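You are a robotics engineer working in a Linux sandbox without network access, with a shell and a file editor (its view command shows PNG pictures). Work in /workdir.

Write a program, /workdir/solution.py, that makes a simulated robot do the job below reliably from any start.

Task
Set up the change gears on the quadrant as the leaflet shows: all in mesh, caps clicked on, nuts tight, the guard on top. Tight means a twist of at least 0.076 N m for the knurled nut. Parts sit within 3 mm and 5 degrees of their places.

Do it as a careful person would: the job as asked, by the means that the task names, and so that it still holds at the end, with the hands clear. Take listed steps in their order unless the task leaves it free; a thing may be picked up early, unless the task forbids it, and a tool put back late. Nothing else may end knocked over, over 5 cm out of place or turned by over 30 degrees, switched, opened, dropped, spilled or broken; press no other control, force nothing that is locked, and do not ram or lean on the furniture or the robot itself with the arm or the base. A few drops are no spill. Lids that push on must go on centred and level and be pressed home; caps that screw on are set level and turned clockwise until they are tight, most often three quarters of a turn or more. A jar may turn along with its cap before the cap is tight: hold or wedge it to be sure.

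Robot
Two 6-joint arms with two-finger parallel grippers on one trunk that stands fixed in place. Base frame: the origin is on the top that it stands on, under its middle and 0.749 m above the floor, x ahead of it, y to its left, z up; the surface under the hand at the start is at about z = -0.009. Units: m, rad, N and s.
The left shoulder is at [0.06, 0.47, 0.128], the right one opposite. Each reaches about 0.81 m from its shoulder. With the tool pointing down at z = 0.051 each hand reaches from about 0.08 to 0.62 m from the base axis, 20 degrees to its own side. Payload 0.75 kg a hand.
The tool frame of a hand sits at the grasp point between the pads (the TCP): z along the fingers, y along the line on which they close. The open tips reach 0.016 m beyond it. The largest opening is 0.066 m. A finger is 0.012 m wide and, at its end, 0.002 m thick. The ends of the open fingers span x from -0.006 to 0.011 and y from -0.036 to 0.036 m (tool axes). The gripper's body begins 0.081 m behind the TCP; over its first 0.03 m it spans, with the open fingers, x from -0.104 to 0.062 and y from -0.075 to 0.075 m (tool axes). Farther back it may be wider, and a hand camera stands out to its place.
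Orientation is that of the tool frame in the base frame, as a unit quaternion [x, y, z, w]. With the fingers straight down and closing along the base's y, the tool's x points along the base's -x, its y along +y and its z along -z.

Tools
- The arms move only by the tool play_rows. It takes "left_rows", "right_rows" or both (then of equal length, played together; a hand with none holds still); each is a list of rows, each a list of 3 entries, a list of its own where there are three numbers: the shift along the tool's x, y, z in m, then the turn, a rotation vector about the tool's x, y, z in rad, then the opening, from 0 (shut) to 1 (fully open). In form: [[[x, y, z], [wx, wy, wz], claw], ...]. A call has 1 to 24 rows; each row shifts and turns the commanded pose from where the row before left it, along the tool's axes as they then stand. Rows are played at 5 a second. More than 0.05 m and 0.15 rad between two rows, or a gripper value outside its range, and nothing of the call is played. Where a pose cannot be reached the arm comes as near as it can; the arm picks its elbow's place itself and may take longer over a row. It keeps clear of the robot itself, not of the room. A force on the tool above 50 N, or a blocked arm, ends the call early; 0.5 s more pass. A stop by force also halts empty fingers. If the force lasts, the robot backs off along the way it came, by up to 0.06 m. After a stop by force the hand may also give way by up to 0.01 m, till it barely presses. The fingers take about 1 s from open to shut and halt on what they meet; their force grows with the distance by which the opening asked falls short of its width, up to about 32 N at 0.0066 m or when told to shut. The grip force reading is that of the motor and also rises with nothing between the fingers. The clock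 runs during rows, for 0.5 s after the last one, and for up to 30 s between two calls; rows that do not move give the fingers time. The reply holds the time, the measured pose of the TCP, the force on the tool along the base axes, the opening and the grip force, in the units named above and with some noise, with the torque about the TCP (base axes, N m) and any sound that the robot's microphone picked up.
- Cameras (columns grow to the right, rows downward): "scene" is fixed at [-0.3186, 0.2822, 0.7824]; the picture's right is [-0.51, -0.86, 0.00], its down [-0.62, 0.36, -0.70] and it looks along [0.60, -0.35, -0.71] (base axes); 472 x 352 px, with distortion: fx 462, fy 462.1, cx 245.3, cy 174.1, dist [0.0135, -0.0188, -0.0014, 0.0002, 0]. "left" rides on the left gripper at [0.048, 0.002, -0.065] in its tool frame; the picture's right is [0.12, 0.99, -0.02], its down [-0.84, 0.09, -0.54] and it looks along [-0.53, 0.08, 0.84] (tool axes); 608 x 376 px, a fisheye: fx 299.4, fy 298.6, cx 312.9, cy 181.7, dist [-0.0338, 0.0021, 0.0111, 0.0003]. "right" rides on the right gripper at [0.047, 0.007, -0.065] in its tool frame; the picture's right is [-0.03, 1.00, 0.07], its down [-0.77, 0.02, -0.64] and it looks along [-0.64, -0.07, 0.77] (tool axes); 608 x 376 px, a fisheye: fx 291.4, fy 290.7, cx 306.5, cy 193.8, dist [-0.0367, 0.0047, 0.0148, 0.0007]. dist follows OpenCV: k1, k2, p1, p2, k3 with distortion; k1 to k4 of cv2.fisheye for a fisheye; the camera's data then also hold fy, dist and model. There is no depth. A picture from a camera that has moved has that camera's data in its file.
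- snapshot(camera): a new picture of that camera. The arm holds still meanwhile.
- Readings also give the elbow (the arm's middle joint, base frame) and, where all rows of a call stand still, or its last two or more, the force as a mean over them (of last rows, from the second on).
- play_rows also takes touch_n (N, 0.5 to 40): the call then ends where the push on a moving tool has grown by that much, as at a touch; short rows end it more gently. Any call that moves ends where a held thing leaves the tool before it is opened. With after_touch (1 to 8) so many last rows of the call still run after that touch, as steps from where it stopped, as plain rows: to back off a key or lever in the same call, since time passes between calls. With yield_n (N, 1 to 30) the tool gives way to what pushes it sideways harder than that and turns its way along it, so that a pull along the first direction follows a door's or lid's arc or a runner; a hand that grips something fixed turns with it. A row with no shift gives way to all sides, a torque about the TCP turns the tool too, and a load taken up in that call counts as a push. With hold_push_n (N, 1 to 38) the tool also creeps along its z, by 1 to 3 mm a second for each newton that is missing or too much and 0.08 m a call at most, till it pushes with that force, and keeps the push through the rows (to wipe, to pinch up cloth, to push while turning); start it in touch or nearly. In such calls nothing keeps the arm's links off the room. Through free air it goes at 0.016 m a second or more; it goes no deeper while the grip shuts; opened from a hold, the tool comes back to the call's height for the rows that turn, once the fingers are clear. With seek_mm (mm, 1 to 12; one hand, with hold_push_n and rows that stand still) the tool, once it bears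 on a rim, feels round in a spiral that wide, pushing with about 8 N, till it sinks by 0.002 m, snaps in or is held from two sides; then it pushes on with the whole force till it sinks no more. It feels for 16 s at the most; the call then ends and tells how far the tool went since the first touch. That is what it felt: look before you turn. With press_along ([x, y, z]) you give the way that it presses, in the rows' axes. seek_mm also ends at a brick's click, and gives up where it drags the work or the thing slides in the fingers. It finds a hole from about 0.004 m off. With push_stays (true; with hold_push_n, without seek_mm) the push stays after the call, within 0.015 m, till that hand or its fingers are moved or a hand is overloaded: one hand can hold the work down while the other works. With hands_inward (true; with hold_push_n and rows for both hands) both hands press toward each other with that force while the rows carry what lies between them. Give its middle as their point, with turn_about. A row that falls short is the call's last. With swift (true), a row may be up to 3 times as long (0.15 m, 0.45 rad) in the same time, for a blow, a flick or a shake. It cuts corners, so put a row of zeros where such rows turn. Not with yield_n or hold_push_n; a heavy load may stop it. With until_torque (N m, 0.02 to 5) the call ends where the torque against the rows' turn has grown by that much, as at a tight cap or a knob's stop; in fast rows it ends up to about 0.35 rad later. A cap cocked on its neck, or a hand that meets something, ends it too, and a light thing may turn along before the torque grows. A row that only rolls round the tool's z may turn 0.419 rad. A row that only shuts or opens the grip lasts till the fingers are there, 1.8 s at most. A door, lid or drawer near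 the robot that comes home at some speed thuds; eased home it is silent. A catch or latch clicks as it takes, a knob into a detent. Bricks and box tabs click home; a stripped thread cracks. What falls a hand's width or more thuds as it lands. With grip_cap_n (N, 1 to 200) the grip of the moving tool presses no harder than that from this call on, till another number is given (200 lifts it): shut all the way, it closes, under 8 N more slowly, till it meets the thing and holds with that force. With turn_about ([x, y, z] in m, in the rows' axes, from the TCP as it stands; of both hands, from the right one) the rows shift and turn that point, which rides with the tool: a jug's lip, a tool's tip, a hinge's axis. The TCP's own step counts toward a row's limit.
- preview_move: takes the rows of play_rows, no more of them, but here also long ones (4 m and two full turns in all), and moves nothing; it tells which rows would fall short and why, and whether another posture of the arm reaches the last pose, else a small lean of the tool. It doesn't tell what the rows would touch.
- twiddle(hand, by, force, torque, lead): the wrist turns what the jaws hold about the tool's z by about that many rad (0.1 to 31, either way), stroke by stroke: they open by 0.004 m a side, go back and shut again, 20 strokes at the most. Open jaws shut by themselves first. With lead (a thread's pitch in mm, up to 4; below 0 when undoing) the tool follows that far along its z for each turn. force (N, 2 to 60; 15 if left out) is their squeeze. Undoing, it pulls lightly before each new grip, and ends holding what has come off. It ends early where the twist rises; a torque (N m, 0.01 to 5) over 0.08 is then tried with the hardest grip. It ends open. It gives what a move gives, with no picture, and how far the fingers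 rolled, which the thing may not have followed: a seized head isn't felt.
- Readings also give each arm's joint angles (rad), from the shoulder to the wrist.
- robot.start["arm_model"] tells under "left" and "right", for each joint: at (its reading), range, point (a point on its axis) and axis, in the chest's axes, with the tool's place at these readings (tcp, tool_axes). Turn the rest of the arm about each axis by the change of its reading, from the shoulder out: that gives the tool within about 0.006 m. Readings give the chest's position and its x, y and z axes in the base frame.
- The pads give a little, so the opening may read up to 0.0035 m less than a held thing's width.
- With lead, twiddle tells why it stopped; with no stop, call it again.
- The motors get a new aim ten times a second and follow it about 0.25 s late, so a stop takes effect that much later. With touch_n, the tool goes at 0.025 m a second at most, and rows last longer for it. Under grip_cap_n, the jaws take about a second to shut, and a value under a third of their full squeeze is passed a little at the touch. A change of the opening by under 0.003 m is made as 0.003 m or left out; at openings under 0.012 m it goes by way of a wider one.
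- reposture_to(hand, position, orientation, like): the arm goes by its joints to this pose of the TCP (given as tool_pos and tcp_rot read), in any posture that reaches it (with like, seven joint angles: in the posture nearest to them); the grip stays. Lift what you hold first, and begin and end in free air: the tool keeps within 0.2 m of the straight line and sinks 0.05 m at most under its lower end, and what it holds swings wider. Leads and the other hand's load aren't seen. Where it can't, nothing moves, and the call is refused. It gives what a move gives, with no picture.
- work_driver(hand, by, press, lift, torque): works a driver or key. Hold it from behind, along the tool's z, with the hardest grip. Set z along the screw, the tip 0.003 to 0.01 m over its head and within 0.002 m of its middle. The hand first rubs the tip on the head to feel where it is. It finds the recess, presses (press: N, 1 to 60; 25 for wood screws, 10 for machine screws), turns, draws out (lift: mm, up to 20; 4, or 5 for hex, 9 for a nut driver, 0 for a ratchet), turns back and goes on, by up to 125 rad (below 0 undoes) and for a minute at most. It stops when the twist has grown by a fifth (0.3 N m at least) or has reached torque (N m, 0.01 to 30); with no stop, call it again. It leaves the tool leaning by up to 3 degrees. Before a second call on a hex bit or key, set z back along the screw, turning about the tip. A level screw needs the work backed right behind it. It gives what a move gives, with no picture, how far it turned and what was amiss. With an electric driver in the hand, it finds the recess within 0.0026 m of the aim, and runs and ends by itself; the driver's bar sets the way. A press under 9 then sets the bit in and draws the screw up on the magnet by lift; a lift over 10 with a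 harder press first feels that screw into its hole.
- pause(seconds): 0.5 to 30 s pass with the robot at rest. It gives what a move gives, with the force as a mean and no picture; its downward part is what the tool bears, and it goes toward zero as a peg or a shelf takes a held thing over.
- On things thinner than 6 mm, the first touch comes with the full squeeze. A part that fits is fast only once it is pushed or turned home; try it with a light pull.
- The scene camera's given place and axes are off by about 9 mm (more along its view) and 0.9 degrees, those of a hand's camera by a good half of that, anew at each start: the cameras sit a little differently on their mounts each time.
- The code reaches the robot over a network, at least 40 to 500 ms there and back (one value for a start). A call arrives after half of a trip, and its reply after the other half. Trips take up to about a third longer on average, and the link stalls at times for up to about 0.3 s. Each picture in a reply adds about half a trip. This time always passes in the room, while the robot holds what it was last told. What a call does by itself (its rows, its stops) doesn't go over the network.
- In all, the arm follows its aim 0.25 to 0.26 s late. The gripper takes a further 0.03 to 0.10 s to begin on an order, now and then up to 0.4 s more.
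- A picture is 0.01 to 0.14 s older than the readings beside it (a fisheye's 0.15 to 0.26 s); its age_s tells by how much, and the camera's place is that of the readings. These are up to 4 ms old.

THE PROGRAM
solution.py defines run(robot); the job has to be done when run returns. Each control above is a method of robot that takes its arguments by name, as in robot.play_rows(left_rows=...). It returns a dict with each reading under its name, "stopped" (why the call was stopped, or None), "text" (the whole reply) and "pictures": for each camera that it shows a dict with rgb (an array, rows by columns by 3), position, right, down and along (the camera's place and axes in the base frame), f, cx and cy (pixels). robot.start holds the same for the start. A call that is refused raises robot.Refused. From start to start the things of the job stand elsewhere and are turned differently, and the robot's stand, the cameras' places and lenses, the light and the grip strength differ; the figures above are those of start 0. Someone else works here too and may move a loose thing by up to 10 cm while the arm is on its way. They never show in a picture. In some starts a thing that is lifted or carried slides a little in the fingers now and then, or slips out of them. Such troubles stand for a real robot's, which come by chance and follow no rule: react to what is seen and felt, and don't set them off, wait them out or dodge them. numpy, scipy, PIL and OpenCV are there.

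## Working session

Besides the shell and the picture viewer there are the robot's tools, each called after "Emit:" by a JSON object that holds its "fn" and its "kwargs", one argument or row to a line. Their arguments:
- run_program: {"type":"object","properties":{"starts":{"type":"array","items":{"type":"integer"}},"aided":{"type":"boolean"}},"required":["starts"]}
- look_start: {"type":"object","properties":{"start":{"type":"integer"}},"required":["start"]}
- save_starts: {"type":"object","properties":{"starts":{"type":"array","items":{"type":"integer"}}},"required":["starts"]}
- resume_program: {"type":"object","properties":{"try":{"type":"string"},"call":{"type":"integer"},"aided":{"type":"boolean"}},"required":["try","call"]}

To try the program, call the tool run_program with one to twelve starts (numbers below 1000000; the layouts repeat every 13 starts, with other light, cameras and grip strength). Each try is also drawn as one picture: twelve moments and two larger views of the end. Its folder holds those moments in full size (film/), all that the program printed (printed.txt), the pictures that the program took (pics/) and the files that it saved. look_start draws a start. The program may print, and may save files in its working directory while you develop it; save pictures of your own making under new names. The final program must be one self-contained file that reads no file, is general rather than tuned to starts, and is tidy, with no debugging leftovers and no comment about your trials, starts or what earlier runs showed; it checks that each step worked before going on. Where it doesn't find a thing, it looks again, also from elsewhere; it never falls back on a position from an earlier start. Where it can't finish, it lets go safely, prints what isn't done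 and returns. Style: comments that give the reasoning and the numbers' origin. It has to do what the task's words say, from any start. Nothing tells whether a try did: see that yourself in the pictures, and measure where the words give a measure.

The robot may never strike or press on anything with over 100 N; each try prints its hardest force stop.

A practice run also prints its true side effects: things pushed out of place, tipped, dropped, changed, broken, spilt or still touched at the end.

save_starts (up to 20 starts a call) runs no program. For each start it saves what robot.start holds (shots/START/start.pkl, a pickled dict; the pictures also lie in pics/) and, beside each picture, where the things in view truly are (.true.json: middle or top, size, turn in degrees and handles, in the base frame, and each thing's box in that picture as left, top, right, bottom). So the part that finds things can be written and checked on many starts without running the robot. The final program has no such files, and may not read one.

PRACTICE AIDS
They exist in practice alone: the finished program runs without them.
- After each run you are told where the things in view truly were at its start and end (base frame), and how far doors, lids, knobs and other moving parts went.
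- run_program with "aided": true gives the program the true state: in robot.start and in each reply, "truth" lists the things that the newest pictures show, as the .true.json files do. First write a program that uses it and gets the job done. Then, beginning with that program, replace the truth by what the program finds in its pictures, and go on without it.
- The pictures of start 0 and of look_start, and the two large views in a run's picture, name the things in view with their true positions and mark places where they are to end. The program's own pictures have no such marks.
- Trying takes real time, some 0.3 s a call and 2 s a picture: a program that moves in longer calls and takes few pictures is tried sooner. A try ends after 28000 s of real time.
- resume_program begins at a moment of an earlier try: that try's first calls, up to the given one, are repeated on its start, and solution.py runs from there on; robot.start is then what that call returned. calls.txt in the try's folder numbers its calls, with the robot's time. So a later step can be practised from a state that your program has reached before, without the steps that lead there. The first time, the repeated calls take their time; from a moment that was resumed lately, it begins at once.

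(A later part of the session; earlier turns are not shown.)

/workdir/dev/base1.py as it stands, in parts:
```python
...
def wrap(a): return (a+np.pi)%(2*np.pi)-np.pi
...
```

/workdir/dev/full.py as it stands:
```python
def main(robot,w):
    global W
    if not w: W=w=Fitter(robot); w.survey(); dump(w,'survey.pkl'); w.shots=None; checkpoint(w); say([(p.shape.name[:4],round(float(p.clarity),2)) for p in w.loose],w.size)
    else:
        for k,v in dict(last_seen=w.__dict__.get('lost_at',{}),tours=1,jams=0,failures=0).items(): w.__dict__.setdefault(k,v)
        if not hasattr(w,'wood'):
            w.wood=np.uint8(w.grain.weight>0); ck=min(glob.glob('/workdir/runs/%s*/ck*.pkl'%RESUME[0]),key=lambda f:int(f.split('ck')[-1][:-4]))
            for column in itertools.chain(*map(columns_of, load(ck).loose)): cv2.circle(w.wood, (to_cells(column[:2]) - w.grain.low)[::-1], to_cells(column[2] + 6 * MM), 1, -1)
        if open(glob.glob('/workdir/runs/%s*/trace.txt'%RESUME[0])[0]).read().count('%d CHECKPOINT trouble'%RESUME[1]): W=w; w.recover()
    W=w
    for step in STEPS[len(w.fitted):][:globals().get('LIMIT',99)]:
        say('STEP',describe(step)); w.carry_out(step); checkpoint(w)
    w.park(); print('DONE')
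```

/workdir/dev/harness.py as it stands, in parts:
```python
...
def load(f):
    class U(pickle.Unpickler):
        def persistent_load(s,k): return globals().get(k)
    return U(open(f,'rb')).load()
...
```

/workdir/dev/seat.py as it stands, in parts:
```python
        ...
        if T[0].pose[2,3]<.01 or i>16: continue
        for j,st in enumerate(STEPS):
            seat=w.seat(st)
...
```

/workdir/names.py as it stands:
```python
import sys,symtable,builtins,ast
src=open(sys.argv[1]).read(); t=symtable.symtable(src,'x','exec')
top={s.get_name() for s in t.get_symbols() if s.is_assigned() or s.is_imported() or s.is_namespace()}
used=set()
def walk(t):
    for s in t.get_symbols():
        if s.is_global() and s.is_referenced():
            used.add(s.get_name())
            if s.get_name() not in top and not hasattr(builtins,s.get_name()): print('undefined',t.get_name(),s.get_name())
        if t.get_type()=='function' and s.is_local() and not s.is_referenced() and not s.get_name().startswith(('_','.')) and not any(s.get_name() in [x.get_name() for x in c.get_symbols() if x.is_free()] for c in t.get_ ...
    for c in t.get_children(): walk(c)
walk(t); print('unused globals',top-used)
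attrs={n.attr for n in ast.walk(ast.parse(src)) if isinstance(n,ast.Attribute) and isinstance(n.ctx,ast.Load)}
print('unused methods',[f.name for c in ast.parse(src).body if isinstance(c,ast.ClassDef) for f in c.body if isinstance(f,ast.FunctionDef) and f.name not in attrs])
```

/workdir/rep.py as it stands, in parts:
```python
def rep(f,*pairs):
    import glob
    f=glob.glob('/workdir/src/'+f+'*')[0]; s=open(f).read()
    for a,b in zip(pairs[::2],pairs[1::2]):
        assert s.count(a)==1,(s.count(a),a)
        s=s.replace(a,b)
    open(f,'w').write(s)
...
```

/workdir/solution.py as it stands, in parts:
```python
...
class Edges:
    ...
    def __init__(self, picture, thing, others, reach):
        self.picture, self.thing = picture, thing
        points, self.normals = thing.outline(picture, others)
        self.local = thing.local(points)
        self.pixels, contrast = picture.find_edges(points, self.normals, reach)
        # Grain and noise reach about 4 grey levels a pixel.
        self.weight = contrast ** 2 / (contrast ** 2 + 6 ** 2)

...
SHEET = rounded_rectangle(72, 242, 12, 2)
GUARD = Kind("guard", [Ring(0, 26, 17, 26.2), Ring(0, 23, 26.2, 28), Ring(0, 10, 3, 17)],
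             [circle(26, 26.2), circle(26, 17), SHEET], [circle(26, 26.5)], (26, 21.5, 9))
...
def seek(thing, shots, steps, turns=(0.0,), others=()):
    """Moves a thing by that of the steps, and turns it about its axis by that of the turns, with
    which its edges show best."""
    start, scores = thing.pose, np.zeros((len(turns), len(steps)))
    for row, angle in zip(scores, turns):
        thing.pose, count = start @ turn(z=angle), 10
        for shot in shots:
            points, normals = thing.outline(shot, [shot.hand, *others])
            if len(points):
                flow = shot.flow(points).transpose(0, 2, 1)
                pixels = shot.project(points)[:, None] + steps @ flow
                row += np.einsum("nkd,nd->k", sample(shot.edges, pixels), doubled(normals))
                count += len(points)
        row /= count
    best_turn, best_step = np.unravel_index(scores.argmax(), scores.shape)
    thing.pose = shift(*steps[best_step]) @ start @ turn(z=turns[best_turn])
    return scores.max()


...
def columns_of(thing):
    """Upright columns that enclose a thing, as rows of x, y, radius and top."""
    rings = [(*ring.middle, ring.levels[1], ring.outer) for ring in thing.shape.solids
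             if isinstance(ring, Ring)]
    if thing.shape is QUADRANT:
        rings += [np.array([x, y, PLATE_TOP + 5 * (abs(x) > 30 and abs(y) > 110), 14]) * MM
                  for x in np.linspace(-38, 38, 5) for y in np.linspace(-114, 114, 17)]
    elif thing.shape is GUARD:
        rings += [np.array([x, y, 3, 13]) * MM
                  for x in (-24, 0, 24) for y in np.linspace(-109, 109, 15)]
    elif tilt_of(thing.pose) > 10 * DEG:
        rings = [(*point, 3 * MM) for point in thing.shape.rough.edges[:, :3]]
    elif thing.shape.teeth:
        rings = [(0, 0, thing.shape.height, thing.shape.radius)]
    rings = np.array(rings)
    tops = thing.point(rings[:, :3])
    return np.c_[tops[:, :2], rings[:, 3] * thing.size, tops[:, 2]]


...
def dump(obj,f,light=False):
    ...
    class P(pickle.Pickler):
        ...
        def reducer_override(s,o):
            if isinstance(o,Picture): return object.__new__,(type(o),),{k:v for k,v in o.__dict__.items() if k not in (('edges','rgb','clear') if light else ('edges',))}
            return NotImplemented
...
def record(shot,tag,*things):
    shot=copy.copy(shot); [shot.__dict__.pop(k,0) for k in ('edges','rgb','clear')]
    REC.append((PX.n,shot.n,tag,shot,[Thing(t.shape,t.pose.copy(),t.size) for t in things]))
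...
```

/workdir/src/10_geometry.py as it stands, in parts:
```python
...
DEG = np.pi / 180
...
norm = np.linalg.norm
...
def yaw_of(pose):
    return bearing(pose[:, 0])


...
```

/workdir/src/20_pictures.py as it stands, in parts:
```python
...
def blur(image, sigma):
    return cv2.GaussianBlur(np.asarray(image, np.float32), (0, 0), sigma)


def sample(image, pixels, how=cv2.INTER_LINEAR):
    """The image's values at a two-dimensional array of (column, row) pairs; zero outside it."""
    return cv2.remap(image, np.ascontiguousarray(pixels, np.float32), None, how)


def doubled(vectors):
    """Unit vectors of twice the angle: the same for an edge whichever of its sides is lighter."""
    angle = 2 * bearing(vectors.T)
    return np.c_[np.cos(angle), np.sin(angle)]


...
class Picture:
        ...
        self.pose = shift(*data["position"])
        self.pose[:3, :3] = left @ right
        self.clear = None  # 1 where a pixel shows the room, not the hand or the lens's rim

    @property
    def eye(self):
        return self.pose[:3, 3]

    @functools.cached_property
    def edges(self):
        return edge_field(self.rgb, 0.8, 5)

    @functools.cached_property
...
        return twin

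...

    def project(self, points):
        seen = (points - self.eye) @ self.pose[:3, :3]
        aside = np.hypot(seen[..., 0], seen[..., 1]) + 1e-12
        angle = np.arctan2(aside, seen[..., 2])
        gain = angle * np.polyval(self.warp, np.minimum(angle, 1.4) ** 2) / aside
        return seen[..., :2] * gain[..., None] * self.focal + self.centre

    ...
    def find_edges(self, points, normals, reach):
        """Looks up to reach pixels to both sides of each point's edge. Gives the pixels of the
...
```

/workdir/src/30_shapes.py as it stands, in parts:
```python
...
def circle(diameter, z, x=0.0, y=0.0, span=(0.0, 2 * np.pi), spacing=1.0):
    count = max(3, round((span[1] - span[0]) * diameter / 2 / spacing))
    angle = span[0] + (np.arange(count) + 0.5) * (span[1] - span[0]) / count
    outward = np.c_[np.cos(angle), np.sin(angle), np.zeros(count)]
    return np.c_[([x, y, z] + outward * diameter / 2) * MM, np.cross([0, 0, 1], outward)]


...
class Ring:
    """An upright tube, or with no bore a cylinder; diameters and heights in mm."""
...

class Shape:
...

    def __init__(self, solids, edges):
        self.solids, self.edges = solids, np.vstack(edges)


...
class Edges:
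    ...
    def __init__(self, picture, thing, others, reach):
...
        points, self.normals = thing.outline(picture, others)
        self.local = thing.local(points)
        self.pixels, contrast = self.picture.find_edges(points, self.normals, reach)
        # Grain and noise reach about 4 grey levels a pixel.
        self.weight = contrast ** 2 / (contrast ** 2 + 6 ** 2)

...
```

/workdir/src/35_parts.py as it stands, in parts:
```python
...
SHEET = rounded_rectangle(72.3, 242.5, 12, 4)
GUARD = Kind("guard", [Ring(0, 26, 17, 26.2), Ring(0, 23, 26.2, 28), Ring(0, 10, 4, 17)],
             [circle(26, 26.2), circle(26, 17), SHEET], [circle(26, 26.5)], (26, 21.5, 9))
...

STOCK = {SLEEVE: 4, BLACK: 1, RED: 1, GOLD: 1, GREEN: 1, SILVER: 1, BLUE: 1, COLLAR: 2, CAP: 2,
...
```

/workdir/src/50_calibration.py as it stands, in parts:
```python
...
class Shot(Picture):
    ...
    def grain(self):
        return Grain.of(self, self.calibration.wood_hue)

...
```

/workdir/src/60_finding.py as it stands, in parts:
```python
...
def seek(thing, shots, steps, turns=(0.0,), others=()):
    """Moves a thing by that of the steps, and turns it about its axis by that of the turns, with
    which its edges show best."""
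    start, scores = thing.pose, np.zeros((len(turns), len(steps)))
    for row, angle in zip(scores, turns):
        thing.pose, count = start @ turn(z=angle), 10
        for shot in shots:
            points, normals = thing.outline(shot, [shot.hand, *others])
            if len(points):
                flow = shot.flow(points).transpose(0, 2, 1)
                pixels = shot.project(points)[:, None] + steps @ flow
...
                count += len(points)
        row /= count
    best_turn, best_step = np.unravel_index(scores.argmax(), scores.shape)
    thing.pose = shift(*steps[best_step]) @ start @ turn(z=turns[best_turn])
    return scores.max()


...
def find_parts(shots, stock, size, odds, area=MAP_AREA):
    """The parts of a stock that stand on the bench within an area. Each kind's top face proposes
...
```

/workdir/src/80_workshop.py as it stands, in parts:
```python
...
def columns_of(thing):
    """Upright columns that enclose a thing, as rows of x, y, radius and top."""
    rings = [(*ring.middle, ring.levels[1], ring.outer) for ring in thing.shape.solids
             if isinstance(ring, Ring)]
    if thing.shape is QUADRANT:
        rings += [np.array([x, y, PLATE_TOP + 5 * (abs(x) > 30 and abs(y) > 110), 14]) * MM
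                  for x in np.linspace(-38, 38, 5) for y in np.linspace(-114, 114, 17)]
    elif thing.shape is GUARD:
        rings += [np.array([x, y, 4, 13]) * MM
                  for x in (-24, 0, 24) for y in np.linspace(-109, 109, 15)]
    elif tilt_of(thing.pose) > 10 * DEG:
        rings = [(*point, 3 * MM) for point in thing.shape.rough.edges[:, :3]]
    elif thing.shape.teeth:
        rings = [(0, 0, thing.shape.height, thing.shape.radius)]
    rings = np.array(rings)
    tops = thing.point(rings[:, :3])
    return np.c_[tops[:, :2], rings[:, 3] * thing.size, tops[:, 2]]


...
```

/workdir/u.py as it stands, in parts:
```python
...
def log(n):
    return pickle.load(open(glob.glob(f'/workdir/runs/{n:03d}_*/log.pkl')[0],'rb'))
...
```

```bash
cd /workdir && grep -c 'def tinted' src/20_pictures.py; cat > /tmp/e.py <<'E'
from rep import *
rep('20','''    def project(self, points):
''','''    @functools.cached_property
    def tinted(self):
        """A twin of the picture in which two channels tell how yellow each spot is."""
        twin, light = copy.copy(self), np.log(blur(self.rgb, 0.6) + 20)
        yellow = 200 * (light[..., 1] - light[..., 2])
        twin.rgb = np.dstack([yellow, yellow, np.float32(0.7) * self.rgb[..., 1]])
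        vars(twin).pop("edges", None)
        return twin

    def showing(self, thing):
        """The picture as it best shows a thing: a clear one shows by its tint."""
        return self.tinted if thing.shape.clear else self

    def project(self, points):
''')
rep('30','''class Shape:
    teeth = 0
''','''class Shape:
    teeth, clear = 0, False
''','''        self.picture, self.thing = picture, thing
''','''        self.picture, self.thing = picture.showing(thing), thing
''','''contrast = picture.find_edges(''','''contrast = self.picture.find_edges(''')
rep('35','''[circle(26, 26.5)], (26, 21.5, 9))
''','''[circle(26, 26.5)], (26, 21.5, 9))
GUARD.clear = True
''')
rep('60','''                row += np.einsum("nkd,nd->k", sample(shot.edges, pixels), doubled(normals))
''','''                seen = sample(shot.showing(thing).edges, pixels)
                row += np.einsum("nkd,nd->k", seen, doubled(normals))
''')
rep('80','np.array([x, y, 3, 13])','np.array([x, y, 4, 13])')
rep('35','Ring(0, 10, 3, 17)','Ring(0, 10, 4, 17)')
E
PYTHONPATH=. python /tmp/e.py; sed -i "s/(('edges','rgb','clear') if light else ('edges',))/(('edges','tinted','rgb','clear') if light else ('edges','tinted'))/; s/for k in ('edges','rgb','clear')\]/for k in ('edges','tinted','rgb','clear')]/" dev/harness.py; grep -c tinted dev/harness.py
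cat > dev/surv.py <<'E'
exec(open('d.py').read())
for f in sorted(glob.glob(sys.argv[1]))[int(sys.argv[2])::2]:
    w=load(f); old=w.loose; w.loose=[]; w.wood=np.uint8(w.grain.weight>0)
    G=find_parts(w.shots,{GUARD:3},w.size,w.odds); g=[p for p in old if p.shape is GUARD]
    print(f[5:17],len(old),[(round(float(p.clarity),2),round(norm((p.pose-g[0].pose)[:2,3])*1000),round(wrap(yaw_of(p.pose)-yaw_of(g[0].pose),np.pi)/DEG)) for p in G] if g else G,round(float(g[0].clarity),2) if g else None,flush=True)
E
(python dev/surv.py 'runs/0[34][026]_*/survey.pkl' 0 & python dev/surv.py 'runs/0[34][026]_*/survey.pkl' 1; wait)
sed -i 's/for j,st in enumerate(STEPS):/for j,st in list(enumerate(STEPS))[int((sys.argv+[0])[3]):]:/' dev/seat.py; (python dev/seat.py 'runs/0[34][06]_start*' 0 16 & python dev/seat.py 'runs/0[34][06]_start*' 1 16; wait) 2>&1 | tail -3; python - <<'E'
import pickle,numpy as np,collections
o=collections.defaultdict(list)
for i in (0,1):
    for k,v in pickle.load(open('/tmp/seat%d.pkl'%i,'rb')).items(): o[k]+=v
for k in sorted(o):
    if k[0]=='guard': v=sorted(o[k]); print(k,len(v),np.percentile([a[0] for a in v],[0,5,50,95,100]).round(2))
E
```

```text
0
2
032_start15/ 17 [(0.53, 0, 1)] 0.44
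032_start20/ 17 [(0.59, 0, 0)] 0.46
032_start22/ 17 [(0.49, 0, 0)] 0.44
032_start25/ 17 [(0.59, 0, 0)] 0.54
036_start26/ 17 [(0.6, 0, 0), (0.23, 378, -77)] 0.47
032_start45/ 17 [(0.63, 0, 0), (0.25, 255, 57)] 0.52
036_start29/ 17 [(0.47, 0, 0), (0.24, 233, -7)] 0.42
036_start27/ 17 [(0.38, 0, 0), (0.27, 451, 86)] 0.33
036_start37/ 17 [(0.54, 0, 0)] 0.46
036_start31/ 17 [(0.55, 0, 0)] 0.55
040_start105 17 [(0.52, 0, 0), (0.25, 451, -89)] 0.46
040_start103 17 [(0.32, 1, 0), (0.27, 250, -34)] 0.31
040_start52/ 17 [(0.56, 0, 0), (0.24, 378, -50)] 0.48
040_start35/ 17 [(0.57, 0, -1), (0.22, 291, 46)] 0.45
040_start54/ 17 [(0.45, 0, 0), (0.24, 110, 13)] 0.4
    cl,h=w.see_on_stud(None,Thing(st.kind,seat,w.size)) if 0 else (lambda: (globals().__setitem__('say',lambda *a:0),globals().__setitem__('record',lambda *a:0),w.see_on_stud(None,Thing(st.kind,seat,w.size)))[2])()
    ^^^^
ValueError: too many values to unpack (expected 2)
('guard', False) 49 [0.04 0.06 0.15 0.18 0.19]
('guard', True) 6 [0.37 0.38 0.42 0.47 0.47]
```

```bash
cd /workdir && sed -i 's/cl,h=w.see_on_stud/cl,h,_=w.see_on_stud/' dev/seat.py; (python dev/seat.py 'runs/0[34][06]_start*' 0 16 & python dev/seat.py 'runs/0[34][06]_start*' 1 16; wait) 2>&1 | tail -3; python - <<'E'
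import pickle,numpy as np,collections
o=collections.defaultdict(list)
for i in (0,1):
    for k,v in pickle.load(open('/tmp/seat%d.pkl'%i,'rb')).items(): o[k]+=v
for k in sorted(o):
    if k[0]=='guard': v=sorted(o[k]); print(k,len(v),np.percentile([a[0] for a in v],[0,5,50,95,100]).round(2),[a[1] for a in v] if k[1] else '')
E
./tl 40 52 615 632 160 | grep -v settle; ./tl 40 52 760 783 160 | grep -v settle; ./tl 40 54 518 533 160| grep -v settle; grep -h 'held thing left' runs/0[2-4]*/trace.txt | grep TROUBLE | wc -l; for f in $(grep -l 'TROUBLE.*held thing left' runs/0[2-4]*/trace.txt); do echo $f $(grep -E 'STEP|PLAN|TROUBLE.*held thing left' $f | grep -B1 TROUBLE | grep PLAN | cut -c1-50); done
```

```text
('guard', False) 75 [0.03 0.04 0.08 0.12 0.15] 
('guard', True) 9 [0.48 0.49 0.54 0.57 0.57] [0, 0, 0, -1, 0, 0, -1, 0, 0]
617 examine green wheel 0.78
617 turn 0.72 0.04
619 examine green wheel 0.75
624 examine green wheel 0.68
625 shut 60.01 59.5
627 held 0.62 0.62 [-0.22 0.03 -0.81 -0.49 1.83 -0.52]
630 ! play_rows stopped in row 10 (left hand): the held thing left the tool; the commanded pose is now the measured one
630 TROUBLE stopped in row 10 (left hand): the held thing left the tool; the commanded pose is now the measured one
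630 CHECKPOINT trouble t=905
765 PLAN green wheel right 1.61 lean 0.0 [0.12 -0.05] [0.29 -0.11 0.02]
770 examine green wheel 0.74
770 turn 0.85 0.09
772 examine green wheel 0.71
776 examine green wheel 0.71
777 shut 60.01 59.5
779 held 0.68 0.68 [-0.12 0.03 -0.53 -0.13 1.65 2.83]
782 ! play_rows stopped in row 24 (right hand): the held thing left the tool; the commanded pose is now the measured one
782 TROUBLE stopped in row 24 (right hand): the held thing left the tool; the commanded pose is now the measured one
782 CHECKPOINT trouble t=1150
519 PLAN green wheel left 4.86 lean 24.0 [0.15 0.2] [0.24 -0.11 0.02]
523 examine green wheel 0.63
523 turn 0.9 -0.09
525 examine green wheel 0.6
530 examine green wheel 0.57
531 shut 58.2 57.7
532 ! play_rows stopped in row 7 (left hand): the held thing left the tool; the commanded pose is now the measured one
532 TROUBLE stopped in row 7 (left hand): the held thing left the tool; the commanded pose is now the measured one
532 CHECKPOINT trouble t=860
9
runs/024_start6/trace.txt 424 PLAN black wheel left 6.3 lean 24.0 [0.04 0.09
runs/028_start45/trace.txt 440 PLAN red wheel left 0.31 lean 0.0 [0.16 0.13]
runs/028_start48/trace.txt 1309 PLAN nut right 0.32 lean 0.0 [ 0.05 -0.12] [
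runs/028_start51/trace.txt 461 PLAN red wheel right 1.33 lean 0.0 [ 0.2 -0.5
runs/031_start21/trace.txt 486 PLAN nut right 2.47 lean 0.0 [ 0.04 -0.2 ] [0.
runs/040_start52/trace.txt 613 PLAN green wheel left 4.34 lean 0.0 [0.26 0.22 765 PLAN green wheel right 1.61 lean 0.0 [ 0.12 -0
runs/040_start54/trace.txt 519 PLAN green wheel left 4.86 lean 24.0 [0.15 0.2
```

```bash
cd /workdir && cat > /tmp/a.py <<'E'
import glob,re,collections
for f in sorted(glob.glob('runs/0[1-4]*/trace.txt')):
    name=None; down=False; o=[]; cnt=0
    for l in open(f):
        p=l.split()
        if len(p)<3: continue
        if p[1]=='PLAN': name=p[2][:4]; down=False
        if p[1]=='shut': cnt+=1; down=False
        if p[1]=='down': down=True
        if p[1]=='held' and not down:
            v=[float(x) for x in re.findall(r'-?\d+\.?\d*',l)][-6:]
            if len(v)==6 and (v[2]>1.6 or abs(v[0])>1.5 or abs(v[4])>60): o.append('%s(%.0f,%.0f,%.0f)'%(name,v[0],v[2],v[4]/17.4))
        if p[1]=='!' and 'held thing left' in l: o.append('OUT:%s'%name)
    if o and cnt>8: print(f[5:-10],cnt,*o)
E
python /tmp/a.py
```

```text
022_start0 10 silv(-2,0,0)
024_start0 22 slee(-1,-1,-5) slee(2,-1,4) slee(0,-1,4) slee(1,-1,4)
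024_start3 18 slee(-3,3,1) slee(-2,-1,-5) blac(-2,-0,0) cap(-1,-1,-9)
024_start6 13 slee(-1,2,4) slee(1,0,4) slee(-0,1,4) OUT:blac
025_start2 17 gree(1,3,-1) coll(1,3,-1)
025_start5 18 slee(-2,-0,-4) red(-2,-1,-17) red(-1,-0,-14)
025_start8 18 slee(-3,1,-4) slee(5,-4,8) gold(-3,1,-4) gree(1,4,-0) guar(-4,1,-13)
026_start10 17 blue(0,4,-0) nut(-0,3,0)
026_start11 18 blue(0,0,4) guar(0,2,0)
028_start40 18 nut(-2,2,0)
028_start48 17 OUT:nut
028_start51 21 slee(-5,8,4) OUT:red gold(-0,2,-0) guar(-0,4,0)
031_start14 13 nut(-2,4,-4)
031_start21 31 OUT:nut OUT:nut nut(-2,2,0)
032_start15 27 cap(-1,1,-4)
036_start37 27 slee(3,-4,8) blue(0,-0,4)
040_start103 20 slee(-2,4,4)
040_start105 17 red(0,6,0)
040_start35 17 slee(2,-2,4) slee(-1,3,-0)
040_start52 23 gold(-0,2,-0) OUT:gree OUT:gree silv(-0,2,0)
040_start54 18 blac(-1,3,0) OUT:gree
```

```bash
cd /workdir && ./mk dev/full.py && rm -rf /tmp/src_041 && cp -r src /tmp/src_041
```

```text
(no output)
```

Emit:
{"fn": "run_program", "kwargs": {
  "starts": [111,19,101,109,112],
  "aided": true
}}

```text
start 111: the program ran to its end; ended at 1919 s after 1234 calls; force stops 0; side effects: none; picture: runs/041_start111/film.png
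truly, at the start (base frame, m): black change wheel middle [0.152, -0.295, -0.001], turned 43.0 degrees; red change wheel middle [0.407, 0.181, -0.001], turned -81.0 degrees; gold change wheel middle [0.355, 0.319, -0.001], turned -161.0 degrees; green change wheel middle [0.288, 0.497, -0.001], turned 169.0 degrees; silver change wheel middle [0.338, -0.209, -0.001], turned 2.0 degrees; blue change wheel middle [0.288, 0.421, -0.001], turned 163.0 degrees; keyed sleeve middle [0.19, -0.207, 0.006], turned -72.0 degrees; keyed sleeve middle [0.172, 0.085, 0.006], turned 29.0 degrees; keyed sleeve middle [0.182, -0.122, 0.006], turned -126.0 degrees; keyed sleeve middle [0.175, -0.06, 0.006], turned 177.0 degrees; spacing collar middle [0.32, -0.27, -0.001], turned 1.0 degrees; spacing collar middle [0.092, 0.138, -0.001], turned 32.0 degrees; gear guard middle [0.432, -0.001, 0.008], turned -64.0 degrees; knurled nut middle [0.244, -0.091, 0.005], turned -92.0 degrees; retaining cap middle [0.011, -0.136, 0.0], turned -45.0 degrees; knurled nut middle [0.149, 0.014, 0.005], turned 179.0 degrees
truly, at the end (base frame, m): black change wheel middle [0.272, 0.107, 0.017], turned 117.0 degrees; red change wheel middle [0.285, 0.069, 0.017], turned 123.0 degrees; green change wheel middle [0.279, -0.007, 0.017], turned -107.0 degrees; silver change wheel middle [0.285, 0.069, 0.027], turned 124.0 degrees; blue change wheel middle [0.265, 0.033, 0.027], turned -110.0 degrees; keyed sleeve middle [0.279, -0.007, 0.02], turned -106.0 degrees; spacing collar middle [0.279, -0.007, 0.027], turned -104.0 degrees; spacing collar middle [0.272, 0.106, 0.027], turned 114.0 degrees; gear guard middle [0.276, 0.046, 0.071], turned -95.0 degrees; knurled nut middle [0.279, -0.007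, 0.043], turned 156.0 degrees; retaining cap middle [0.265, 0.032, 0.038], turned -130.0 degrees; knurled nut middle [0.272, 0.107, 0.043], turned 101.0 degrees; retaining cap middle [0.285, 0.069, 0.038], turned -74.0 degrees; clipboard middle [0.543, -0.493, 0.003], turned -93.0 degrees; calculator middle [0.587, 0.524, 0.004], turned -55.0 degrees
DONE
calls 1234 real 1952 cpu 135 mem 503

start 19: the program ran to its end; ended at 2171 s after 1245 calls; force stops 0; side effects: none; picture: runs/041_start19/film.png
truly, at the start (base frame, m): black change wheel middle [0.032, 0.089, -0.004], turned -148.0 degrees; red change wheel middle [0.152, 0.128, -0.004], turned -105.0 degrees; gold change wheel middle [0.048, 0.165, -0.004], turned 135.0 degrees; green change wheel middle [0.37, 0.331, -0.004], turned -81.0 degrees; silver change wheel middle [0.368, -0.08, -0.004], turned 40.0 degrees; blue change wheel middle [0.333, 0.415, -0.004], turned 96.0 degrees; keyed sleeve middle [0.25, -0.251, 0.003], turned -88.0 degrees; keyed sleeve middle [0.169, -0.263, 0.003], turned -148.0 degrees; keyed sleeve middle [0.137, -0.095, 0.003], turned -103.0 degrees; keyed sleeve middle [0.282, -0.146, 0.003], turned 92.0 degrees; spacing collar middle [0.278, 0.485, -0.004], turned -31.0 degrees; spacing collar middle [0.261, -0.068, -0.004], turned 179.0 degrees; gear guard middle [0.406, 0.123, 0.005], turned -76.0 degrees; knurled nut middle [0.21, -0.085, 0.001], turned 24.0 degrees; retaining cap middle [0.347, -0.019, -0.004], turned -116.0 degrees; knurled nut middle [0.323, -0.117, 0.001], turned -90.0 degrees
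truly, at the end (base frame, m): black change wheel middle [0.241, 0.159, 0.014], turned -75.0 degrees; red change wheel middle [0.26, 0.122, 0.014], turned 106.0 degrees; green change wheel middle [0.264, 0.044, 0.014], turned -105.0 degrees; silver change wheel middle [0.26, 0.122, 0.024], turned 109.0 degrees; blue change wheel middle [0.244, 0.083, 0.024], turned -101.0 degrees; spacing collar middle [0.263, 0.044, 0.024], turned -103.0 degrees; spacing collar middle [0.241, 0.159, 0.024], turned -76.0 degrees; gear guard middle [0.252, 0.097, 0.069], turned -87.0 degrees; knurled nut middle [0.241, 0.159, 0.04], turned -45.0 degrees; retaining cap middle [0.244, 0.083, 0.035], turned -124.0 degrees; knurled nut middle [0.263, 0.045, 0.04], turned -175.0 degrees; retaining cap middle [0.26, 0.122, 0.035], turned -57.0 degrees; calculator middle [0.544, 0.568, 0.001], turned -101.0 degrees; clipboard middle [0.561, -0.361, 0.0], turned -95.0 degrees
DONE
calls 1245 real 2143 cpu 141 mem 503

start 101: the program ran to its end; ended at 2304 s after 1355 calls; force stops 0; side effects: none; picture: runs/041_start101/film.png
truly, at the start (base frame, m): black change wheel middle [0.087, -0.141, -0.001], turned 55.0 degrees; red change wheel middle [0.267, 0.133, -0.001], turned -18.0 degrees; gold change wheel middle [0.148, 0.09, -0.001], turned -77.0 degrees; green change wheel middle [0.245, 0.444, -0.001], turned -74.0 degrees; silver change wheel middle [0.202, 0.315, -0.001], turned 18.0 degrees; blue change wheel middle [0.363, 0.248, -0.001], turned 67.0 degrees; keyed sleeve middle [0.363, -0.224, 0.005], turned 33.0 degrees; keyed sleeve middle [0.297, -0.205, 0.005], turned -24.0 degrees; keyed sleeve middle [-0.027, -0.122, 0.005], turned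 48.0 degrees; keyed sleeve middle [0.185, -0.123, 0.005], turned -97.0 degrees; spacing collar middle [0.17, -0.284, -0.001], turned 83.0 degrees; spacing collar middle [0.169, 0.009, -0.001], turned 69.0 degrees; gear guard middle [0.405, -0.008, 0.007], turned 97.0 degrees; knurled nut middle [0.459, -0.188, 0.004], turned 41.0 degrees; retaining cap middle [0.239, -0.269, -0.001], turned 163.0 degrees; knurled nut middle [0.292, -0.278, 0.004], turned -40.0 degrees
truly, at the end (base frame, m): black change wheel middle [0.225, 0.041, 0.016], turned 40.0 degrees; red change wheel middle [0.243, 0.007, 0.016], turned -103.0 degrees; green change wheel middle [0.249, -0.067, 0.016], turned -115.0 degrees; silver change wheel middle [0.243, 0.007, 0.025], turned -109.0 degrees; blue change wheel middle [0.229, -0.032, 0.025], turned 85.0 degrees; keyed sleeve middle [0.229, -0.032, 0.019], turned 83.0 degrees; keyed sleeve middle [0.243, 0.006, 0.019], turned -105.0 degrees; keyed sleeve middle [0.225, 0.041, 0.019], turned 38.0 degrees; spacing collar middle [0.249, -0.067, 0.025], turned -114.0 degrees; spacing collar middle [0.225, 0.041, 0.025], turned 39.0 degrees; gear guard middle [0.237, -0.017, 0.069], turned 94.0 degrees; knurled nut middle [0.249, -0.067, 0.041], turned -119.0 degrees; retaining cap middle [0.243, 0.007, 0.036], turned -172.0 degrees; knurled nut middle [0.225, 0.041, 0.041], turned -151.0 degrees; retaining cap middle [0.23, -0.032, 0.036], turned 31.0 degrees; calculator middle [0.525, 0.471, 0.003], turned -37.0 degrees
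sleeve on stud 3: the sleeve is not where it was
DONE
calls 1355 real 2206 cpu 165 mem 495

start 109: the program ran to its end; ended at 1705 s after 1199 calls; force stops 0; side effects: none; picture: runs/041_start109/film.png
truly, at the start (base frame, m): black change wheel middle [0.459, 0.114, -0.001], turned 62.0 degrees; red change wheel middle [0.186, 0.469, -0.001], turned 14.0 degrees; gold change wheel middle [0.341, 0.231, -0.001], turned 95.0 degrees; green change wheel middle [0.343, 0.315, -0.001], turned 174.0 degrees; silver change wheel middle [0.358, 0.134, -0.001], turned 174.0 degrees; blue change wheel middle [0.356, 0.415, -0.001], turned -63.0 degrees; keyed sleeve middle [0.385, 0.054, 0.006], turned -4.0 degrees; keyed sleeve middle [0.384, -0.095, 0.006], turned -165.0 degrees; keyed sleeve middle [0.345, -0.019, 0.006], turned -16.0 degrees; keyed sleeve middle [0.216, -0.205, 0.006], turned -76.0 degrees; spacing collar middle [0.13, -0.058, -0.001], turned 17.0 degrees; spacing collar middle [0.312, -0.134, -0.001], turned -9.0 degrees; gear guard middle [0.15, 0.155, 0.008], turned -75.0 degrees; knurled nut middle [0.193, -0.003, 0.004], turned 40.0 degrees; retaining cap middle [0.381, -0.204, -0.001], turned 121.0 degrees; knurled nut middle [0.183, -0.309, 0.004], turned -31.0 degrees
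truly, at the end (base frame, m): black change wheel middle [0.259, 0.113, 0.017], turned 114.0 degrees; red change wheel middle [0.274, 0.075, 0.017], turned -40.0 degrees; green change wheel middle [0.271, -0.002, 0.017], turned -115.0 degrees; silver change wheel middle [0.274, 0.075, 0.027], turned -44.0 degrees; blue change wheel middle [0.255, 0.036, 0.027], turned -120.0 degrees; spacing collar middle [0.259, 0.112, 0.027], turned 113.0 degrees; spacing collar middle [0.271, -0.002, 0.027], turned -117.0 degrees; gear guard middle [0.265, 0.05, 0.072], turned -93.0 degrees; knurled nut middle [0.259, 0.113, 0.043], turned -119.0 degrees; retaining cap middle [0.255, 0.037, 0.038], turned 146.0 degrees; knurled nut middle [0.271, -0.003, 0.043], turned -119.0 degrees; retaining cap middle [0.274, 0.075, 0.038], turned -24.0 degrees; clipboard middle [0.54, -0.439, 0.003], turned -94.0 degrees; calculator middle [0.564, 0.482, 0.004], turned -49.0 degrees
DONE
calls 1199 real 1748 cpu 130 mem 512

start 112: the program ran to its end; ended at 1896 s after 1244 calls; force stops 0; side effects: none; picture: runs/041_start112/film.png
truly, at the start (base frame, m): black change wheel middle [0.518, 0.283, -0.002], turned -7.0 degrees; red change wheel middle [0.481, 0.11, -0.002], turned -96.0 degrees; gold change wheel middle [0.481, -0.248, -0.002], turned -151.0 degrees; green change wheel middle [0.221, 0.345, -0.002], turned 178.0 degrees; silver change wheel middle [0.19, 0.044, -0.002], turned 119.0 degrees; blue change wheel middle [0.288, 0.169, -0.002], turned -114.0 degrees; keyed sleeve middle [0.184, -0.019, 0.006], turned 41.0 degrees; keyed sleeve middle [0.272, -0.213, 0.006], turned -59.0 degrees; keyed sleeve middle [0.198, -0.403, 0.006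], turned 101.0 degrees; keyed sleeve middle [0.34, -0.26, 0.006], turned -55.0 degrees; spacing collar middle [0.466, 0.174, -0.002], turned 7.0 degrees; spacing collar middle [0.092, -0.046, -0.002], turned -65.0 degrees; gear guard middle [0.374, 0.012, 0.007], turned 94.0 degrees; knurled nut middle [0.042, -0.199, 0.004], turned -26.0 degrees; retaining cap middle [0.487, -0.162, -0.001], turned 50.0 degrees; knurled nut middle [0.34, -0.334, 0.004], turned -117.0 degrees
truly, at the end (base frame, m): black change wheel middle [0.267, 0.053, 0.016], turned 114.0 degrees; red change wheel middle [0.282, 0.016, 0.016], turned -97.0 degrees; green change wheel middle [0.282, -0.062, 0.016], turned 116.0 degrees; silver change wheel middle [0.283, 0.016, 0.026], turned -102.0 degrees; blue change wheel middle [0.265, -0.023, 0.026], turned -105.0 degrees; spacing collar middle [0.283, -0.062, 0.026], turned 116.0 degrees; spacing collar middle [0.267, 0.052, 0.026], turned 114.0 degrees; gear guard middle [0.275, -0.009, 0.071], turned 90.0 degrees; knurled nut middle [0.266, 0.053, 0.043], turned -156.0 degrees; retaining cap middle [0.283, 0.015, 0.038], turned 68.0 degrees; knurled nut middle [0.282, -0.062, 0.043], turned 173.0 degrees; retaining cap middle [0.265, -0.023, 0.038], turned 156.0 degrees; calculator middle [0.544, 0.47, 0.003], turned -48.0 degrees; clipboard middle [0.565, -0.49, 0.003], turned -96.0 degrees
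black wheel on stud 1: the black wheel is not where it was
DONE
calls 1244 real 1870 cpu 146 mem 494
```

```bash
cd /workdir && ./sm 41 -b | head -80
```

```text
== 041_start19
567 gree4 n46 F6 c51 k45 L0 S@9 z-0?46
899 cap3 n57 F12 c48 L2/12 S@7 z2 z1
1198 guarp n44 F7 c45 L0 z-0
== 041_start101
268 slee3 n116 F13 c2 R1 TR273(sleeve is not where it was) R1 k24 R1 S@18 S@18 S@17 z-2?36
434 blac1 n66 F7 c28 k21 R1 S@18 z-0?39
890 coll4 n56 F9 c52 k21 R2 S@9 z-0
1314 guarp n37 F9 c42 R2/12 S@11 z0
== 041_start109
258 slee3 n64 F10 c44 R1 S@24 z1?39
1144 guarp n51 F9 c45 L1 z0
== 041_start111
589 gree4 n71 F12 c63 k36 L2 S@22 S@20 S@4 z0
768 coll1 n47 F14 c56 k60 L1 S@9 z-1
1184 guarp n46 F13 c27 R3/12 S@7 z0
== 041_start112
382 blac1 n116 F10 c2 k34 L1 TR404(ck wheel is not where it was) k30 L2/12 z1?42
1181 guarp n59 F10 c38 L2/12 k67 L2/12 S@13 z0
```

```bash
cd /workdir && ./fin && awk 'length>100' solution.py; python names.py solution.py | grep -v 'unused local'; wc -l solution.py; grep -n "DEV\|truth\|open(" solution.py | head
```

```text
  2464  15418 121832 solution.py
unused globals {'_', 'run'}
unused methods []
2464 solution.py
```

Emit:
{"fn": "run_program", "kwargs": {
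  "starts": [57,58,59,60,61]
}}

```text
start 57: the program ran to its end; ended at 1711 s after 1174 calls; force stops 0; side effects: none; picture: runs/042_start57/film.png
truly, at the start (base frame, m): black change wheel middle [0.459, 0.115, -0.001], turned 62.0 degrees; red change wheel middle [0.186, 0.469, -0.001], turned 14.0 degrees; gold change wheel middle [0.34, 0.231, -0.001], turned 95.0 degrees; green change wheel middle [0.343, 0.315, -0.001], turned 174.0 degrees; silver change wheel middle [0.358, 0.134, -0.001], turned 174.0 degrees; blue change wheel middle [0.356, 0.415, -0.001], turned -63.0 degrees; keyed sleeve middle [0.385, 0.054, 0.006], turned -4.0 degrees; keyed sleeve middle [0.384, -0.095, 0.006], turned -165.0 degrees; keyed sleeve middle [0.346, -0.019, 0.006], turned -16.0 degrees; keyed sleeve middle [0.216, -0.205, 0.006], turned -76.0 degrees; spacing collar middle [0.13, -0.058, -0.001], turned 17.0 degrees; spacing collar middle [0.312, -0.134, -0.001], turned -9.0 degrees; gear guard middle [0.15, 0.155, 0.008], turned -75.0 degrees; knurled nut middle [0.193, -0.003, 0.004], turned 40.0 degrees; retaining cap middle [0.381, -0.203, -0.001], turned 121.0 degrees; knurled nut middle [0.183, -0.309, 0.004], turned -31.0 degrees
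truly, at the end (base frame, m): black change wheel middle [0.259, 0.113, 0.017], turned 120.0 degrees; red change wheel middle [0.274, 0.074, 0.017], turned 135.0 degrees; green change wheel middle [0.271, -0.002, 0.017], turned -110.0 degrees; silver change wheel middle [0.274, 0.075, 0.027], turned 132.0 degrees; blue change wheel middle [0.255, 0.037, 0.027], turned -109.0 degrees; spacing collar middle [0.259, 0.112, 0.027], turned 118.0 degrees; spacing collar middle [0.271, -0.002, 0.027], turned -112.0 degrees; gear guard middle [0.265, 0.051, 0.072], turned -93.0 degrees; knurled nut middle [0.259, 0.113, 0.043], turned -118.0 degrees; retaining cap middle [0.255, 0.037, 0.039], turned 158.0 degrees; knurled nut middle [0.271, -0.003, 0.043], turned -124.0 degrees; retaining cap middle [0.274, 0.075, 0.038], turned -26.0 degrees; clipboard middle [0.54, -0.439, 0.003], turned -94.0 degrees; calculator middle [0.563, 0.482, 0.004], turned -49.0 degrees
red wheel on stud 2: a pose is out of the left reach
The gears are set up: the caps clicked on, the nuts tight and the guard on top.

start 58: the program ran to its end; ended at 2347 s after 1599 calls; force stops 4, the hardest at 56 N; side effects: none; picture: runs/042_start58/film.png
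truly, at the start (base frame, m): black change wheel middle [0.032, 0.089, -0.004], turned -148.0 degrees; red change wheel middle [0.152, 0.128, -0.004], turned -105.0 degrees; gold change wheel middle [0.048, 0.165, -0.004], turned 135.0 degrees; green change wheel middle [0.37, 0.331, -0.004], turned -81.0 degrees; silver change wheel middle [0.368, -0.081, -0.004], turned 40.0 degrees; blue change wheel middle [0.333, 0.415, -0.004], turned 96.0 degrees; keyed sleeve middle [0.25, -0.251, 0.003], turned -88.0 degrees; keyed sleeve middle [0.169, -0.263, 0.003], turned -148.0 degrees; keyed sleeve middle [0.137, -0.095, 0.003], turned -103.0 degrees; keyed sleeve middle [0.282, -0.146, 0.003], turned 92.0 degrees; spacing collar middle [0.278, 0.485, -0.004], turned -31.0 degrees; spacing collar middle [0.261, -0.068, -0.004], turned 179.0 degrees; gear guard middle [0.406, 0.123, 0.005], turned -76.0 degrees; knurled nut middle [0.21, -0.085, 0.001], turned 24.0 degrees; retaining cap middle [0.347, -0.019, -0.004], turned -117.0 degrees; knurled nut middle [0.323, -0.117, 0.001], turned -90.0 degrees
truly, at the end (base frame, m): black change wheel middle [0.241, 0.158, 0.014], turned -75.0 degrees; red change wheel middle [0.26, 0.122, 0.014], turned -72.0 degrees; green change wheel middle [0.264, 0.045, 0.014], turned -134.0 degrees; silver change wheel middle [0.26, 0.122, 0.024], turned -78.0 degrees; blue change wheel middle [0.244, 0.082, 0.024], turned -112.0 degrees; keyed sleeve middle [0.241, 0.158, 0.017], turned -76.0 degrees; spacing collar middle [0.263, 0.044, 0.024], turned -138.0 degrees; spacing collar middle [0.241, 0.158, 0.024], turned -75.0 degrees; gear guard middle [0.406, 0.123, 0.005], turned -76.0 degrees; knurled nut middle [0.21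, -0.085, 0.001], turned 24.0 degrees; retaining cap middle [0.244, 0.083, 0.035], turned -123.0 degrees; knurled nut middle [0.323, -0.117, 0.001], turned -90.0 degrees; retaining cap middle [0.26, 0.122, 0.035], turned -58.0 degrees; calculator middle [0.544, 0.568, 0.001], turned -101.0 degrees; clipboard middle [0.561, -0.362, 0.0], turned -95.0 degrees
cap on stud 3: no click was heard
cap on stud 3: no click was heard
cap on stud 3: no click was heard
cap on stud 3: no click was heard
cap on stud 3: no click was heard
cap on stud 3: no click was heard
cap on stud 3: no click was heard
cap on stud 3: no click was heard
cap on stud 3: no click was heard
cap on stud 3: no click was heard
Giving up, as ten tries of a step failed. Not done: cap on stud 3, nut on stud 1, nut on stud 4, guard on the posts.

start 59: the program ran to its end; ended at 1999 s after 1292 calls; force stops 0; side effects: none; picture: runs/042_start59/film.png
truly, at the start (base frame, m): black change wheel middle [0.152, -0.295, -0.001], turned 43.0 degrees; red change wheel middle [0.407, 0.181, -0.001], turned -81.0 degrees; gold change wheel middle [0.355, 0.319, -0.001], turned -161.0 degrees; green change wheel middle [0.288, 0.497, -0.001], turned 169.0 degrees; silver change wheel middle [0.338, -0.209, -0.001], turned 2.0 degrees; blue change wheel middle [0.288, 0.421, -0.001], turned 163.0 degrees; keyed sleeve middle [0.19, -0.207, 0.006], turned -72.0 degrees; keyed sleeve middle [0.172, 0.085, 0.006], turned 29.0 degrees; keyed sleeve middle [0.182, -0.122, 0.006], turned -126.0 degrees; keyed sleeve middle [0.175, -0.06, 0.006], turned 177.0 degrees; spacing collar middle [0.32, -0.269, -0.001], turned 1.0 degrees; spacing collar middle [0.092, 0.138, -0.001], turned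 32.0 degrees; gear guard middle [0.432, -0.001, 0.008], turned -64.0 degrees; knurled nut middle [0.244, -0.091, 0.005], turned -92.0 degrees; retaining cap middle [0.011, -0.136, 0.0], turned -45.0 degrees; knurled nut middle [0.149, 0.014, 0.005], turned 179.0 degrees
truly, at the end (base frame, m): black change wheel middle [0.272, 0.106, 0.017], turned 118.0 degrees; red change wheel middle [0.285, 0.069, 0.017], turned 120.0 degrees; green change wheel middle [0.279, -0.007, 0.017], turned -97.0 degrees; silver change wheel middle [0.285, 0.069, 0.027], turned 124.0 degrees; blue change wheel middle [0.265, 0.033, 0.027], turned -108.0 degrees; spacing collar middle [0.279, -0.007, 0.027], turned -100.0 degrees; spacing collar middle [0.272, 0.106, 0.027], turned 116.0 degrees; gear guard middle [0.275, 0.045, 0.071], turned -95.0 degrees; knurled nut middle [0.279, -0.007, 0.043], turned 156.0 degrees; retaining cap middle [0.265, 0.032, 0.038], turned -129.0 degrees; knurled nut middle [0.272, 0.107, 0.043], turned 101.0 degrees; retaining cap middle [0.285, 0.069, 0.038], turned -73.0 degrees; clipboard middle [0.543, -0.493, 0.003], turned -93.0 degrees; calculator middle [0.587, 0.524, 0.004], turned -55.0 degrees
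sleeve on stud 2: the sleeve is not where it was
The gears are set up: the caps clicked on, the nuts tight and the guard on top.

start 60: the program ran to its end; ended at 1973 s after 1278 calls; force stops 0; side effects: none; picture: runs/042_start60/film.png
truly, at the start (base frame, m): black change wheel middle [0.518, 0.283, -0.002], turned -7.0 degrees; red change wheel middle [0.481, 0.11, -0.002], turned -96.0 degrees; gold change wheel middle [0.481, -0.248, -0.002], turned -151.0 degrees; green change wheel middle [0.221, 0.345, -0.002], turned 178.0 degrees; silver change wheel middle [0.19, 0.044, -0.002], turned 119.0 degrees; blue change wheel middle [0.288, 0.169, -0.002], turned -114.0 degrees; keyed sleeve middle [0.184, -0.019, 0.006], turned 41.0 degrees; keyed sleeve middle [0.272, -0.213, 0.006], turned -59.0 degrees; keyed sleeve middle [0.198, -0.403, 0.006], turned 101.0 degrees; keyed sleeve middle [0.34, -0.26, 0.006], turned -55.0 degrees; spacing collar middle [0.466, 0.174, -0.002], turned 7.0 degrees; spacing collar middle [0.092, -0.046, -0.002], turned -65.0 degrees; gear guard middle [0.374, 0.012, 0.007], turned 94.0 degrees; knurled nut middle [0.042, -0.199, 0.004], turned -26.0 degrees; retaining cap middle [0.487, -0.162, -0.001], turned 50.0 degrees; knurled nut middle [0.34, -0.334, 0.004], turned -117.0 degrees
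truly, at the end (base frame, m): black change wheel middle [0.266, 0.053, 0.016], turned 112.0 degrees; red change wheel middle [0.283, 0.015, 0.016], turned -108.0 degrees; green change wheel middle [0.282, -0.062, 0.016], turned 142.0 degrees; silver change wheel middle [0.283, 0.015, 0.026], turned -109.0 degrees; blue change wheel middle [0.265, -0.023, 0.026], turned -104.0 degrees; spacing collar middle [0.282, -0.062, 0.026], turned 145.0 degrees; spacing collar middle [0.266, 0.053, 0.026], turned 110.0 degrees; gear guard middle [0.274, -0.01, 0.071], turned 90.0 degrees; knurled nut middle [0.266, 0.053, 0.043], turned -154.0 degrees; retaining cap middle [0.283, 0.015, 0.038], turned 68.0 degrees; knurled nut middle [0.282, -0.062, 0.043], turned 179.0 degrees; retaining cap middle [0.265, -0.023, 0.038], turned 156.0 degrees; calculator middle [0.544, 0.47, 0.003], turned -48.0 degrees; clipboard middle [0.565, -0.49, 0.003], turned -96.0 degrees
The gears are set up: the caps clicked on, the nuts tight and the guard on top.

start 61: the program ran to its end; ended at 1936 s after 1286 calls; force stops 0; side effects: none; picture: runs/042_start61/film.png
truly, at the start (base frame, m): black change wheel middle [0.454, -0.244, -0.004], turned 55.0 degrees; red change wheel middle [0.253, -0.24, -0.004], turned -157.0 degrees; gold change wheel middle [0.343, 0.084, -0.004], turned -24.0 degrees; green change wheel middle [0.3, 0.318, -0.004], turned -157.0 degrees; silver change wheel middle [0.12, 0.108, -0.004], turned 126.0 degrees; blue change wheel middle [0.127, 0.317, -0.004], turned -86.0 degrees; keyed sleeve middle [0.04, -0.333, 0.003], turned 13.0 degrees; keyed sleeve middle [0.332, -0.237, 0.003], turned -165.0 degrees; keyed sleeve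 middle [0.156, -0.21, 0.003], turned 66.0 degrees; keyed sleeve middle [0.044, -0.27, 0.003], turned 164.0 degrees; spacing collar middle [0.384, 0.157, -0.004], turned 140.0 degrees; spacing collar middle [0.338, -0.152, -0.004], turned -160.0 degrees; gear guard middle [0.431, -0.083, 0.005], turned -88.0 degrees; knurled nut middle [0.049, -0.123, 0.001], turned 106.0 degrees; retaining cap middle [0.089, -0.217, -0.003], turned 94.0 degrees; knurled nut middle [0.142, -0.111, 0.001], turned 38.0 degrees
truly, at the end (base frame, m): black change wheel middle [0.257, 0.034, 0.014], turned -112.0 degrees; red change wheel middle [0.267, -0.005, 0.014], turned 71.0 degrees; green change wheel middle [0.256, -0.079, 0.014], turned -22.0 degrees; silver change wheel middle [0.267, -0.004, 0.024], turned 72.0 degrees; blue change wheel middle [0.245, -0.039, 0.024], turned -115.0 degrees; keyed sleeve middle [0.257, 0.034, 0.017], turned -110.0 degrees; keyed sleeve middle [0.245, -0.04, 0.017], turned -117.0 degrees; spacing collar middle [0.257, 0.034, 0.024], turned -110.0 degrees; spacing collar middle [0.256, -0.08, 0.024], turned -20.0 degrees; gear guard middle [0.256, -0.027, 0.068], turned -98.0 degrees; knurled nut middle [0.256, -0.08, 0.04], turned -99.0 degrees; retaining cap middle [0.245, -0.04, 0.035], turned 76.0 degrees; knurled nut middle [0.256, 0.035, 0.04], turned 171.0 degrees; retaining cap middle [0.267, -0.004, 0.035], turned -161.0 degrees; clipboard middle [0.478, -0.54, 0.001], turned -109.0 degrees; calculator middle [0.678, 0.384, 0.001], turned -41.0 degrees
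sleeve on stud 1: the sleeve is not where it was
The gears are set up: the caps clicked on, the nuts tight and the guard on top.
```

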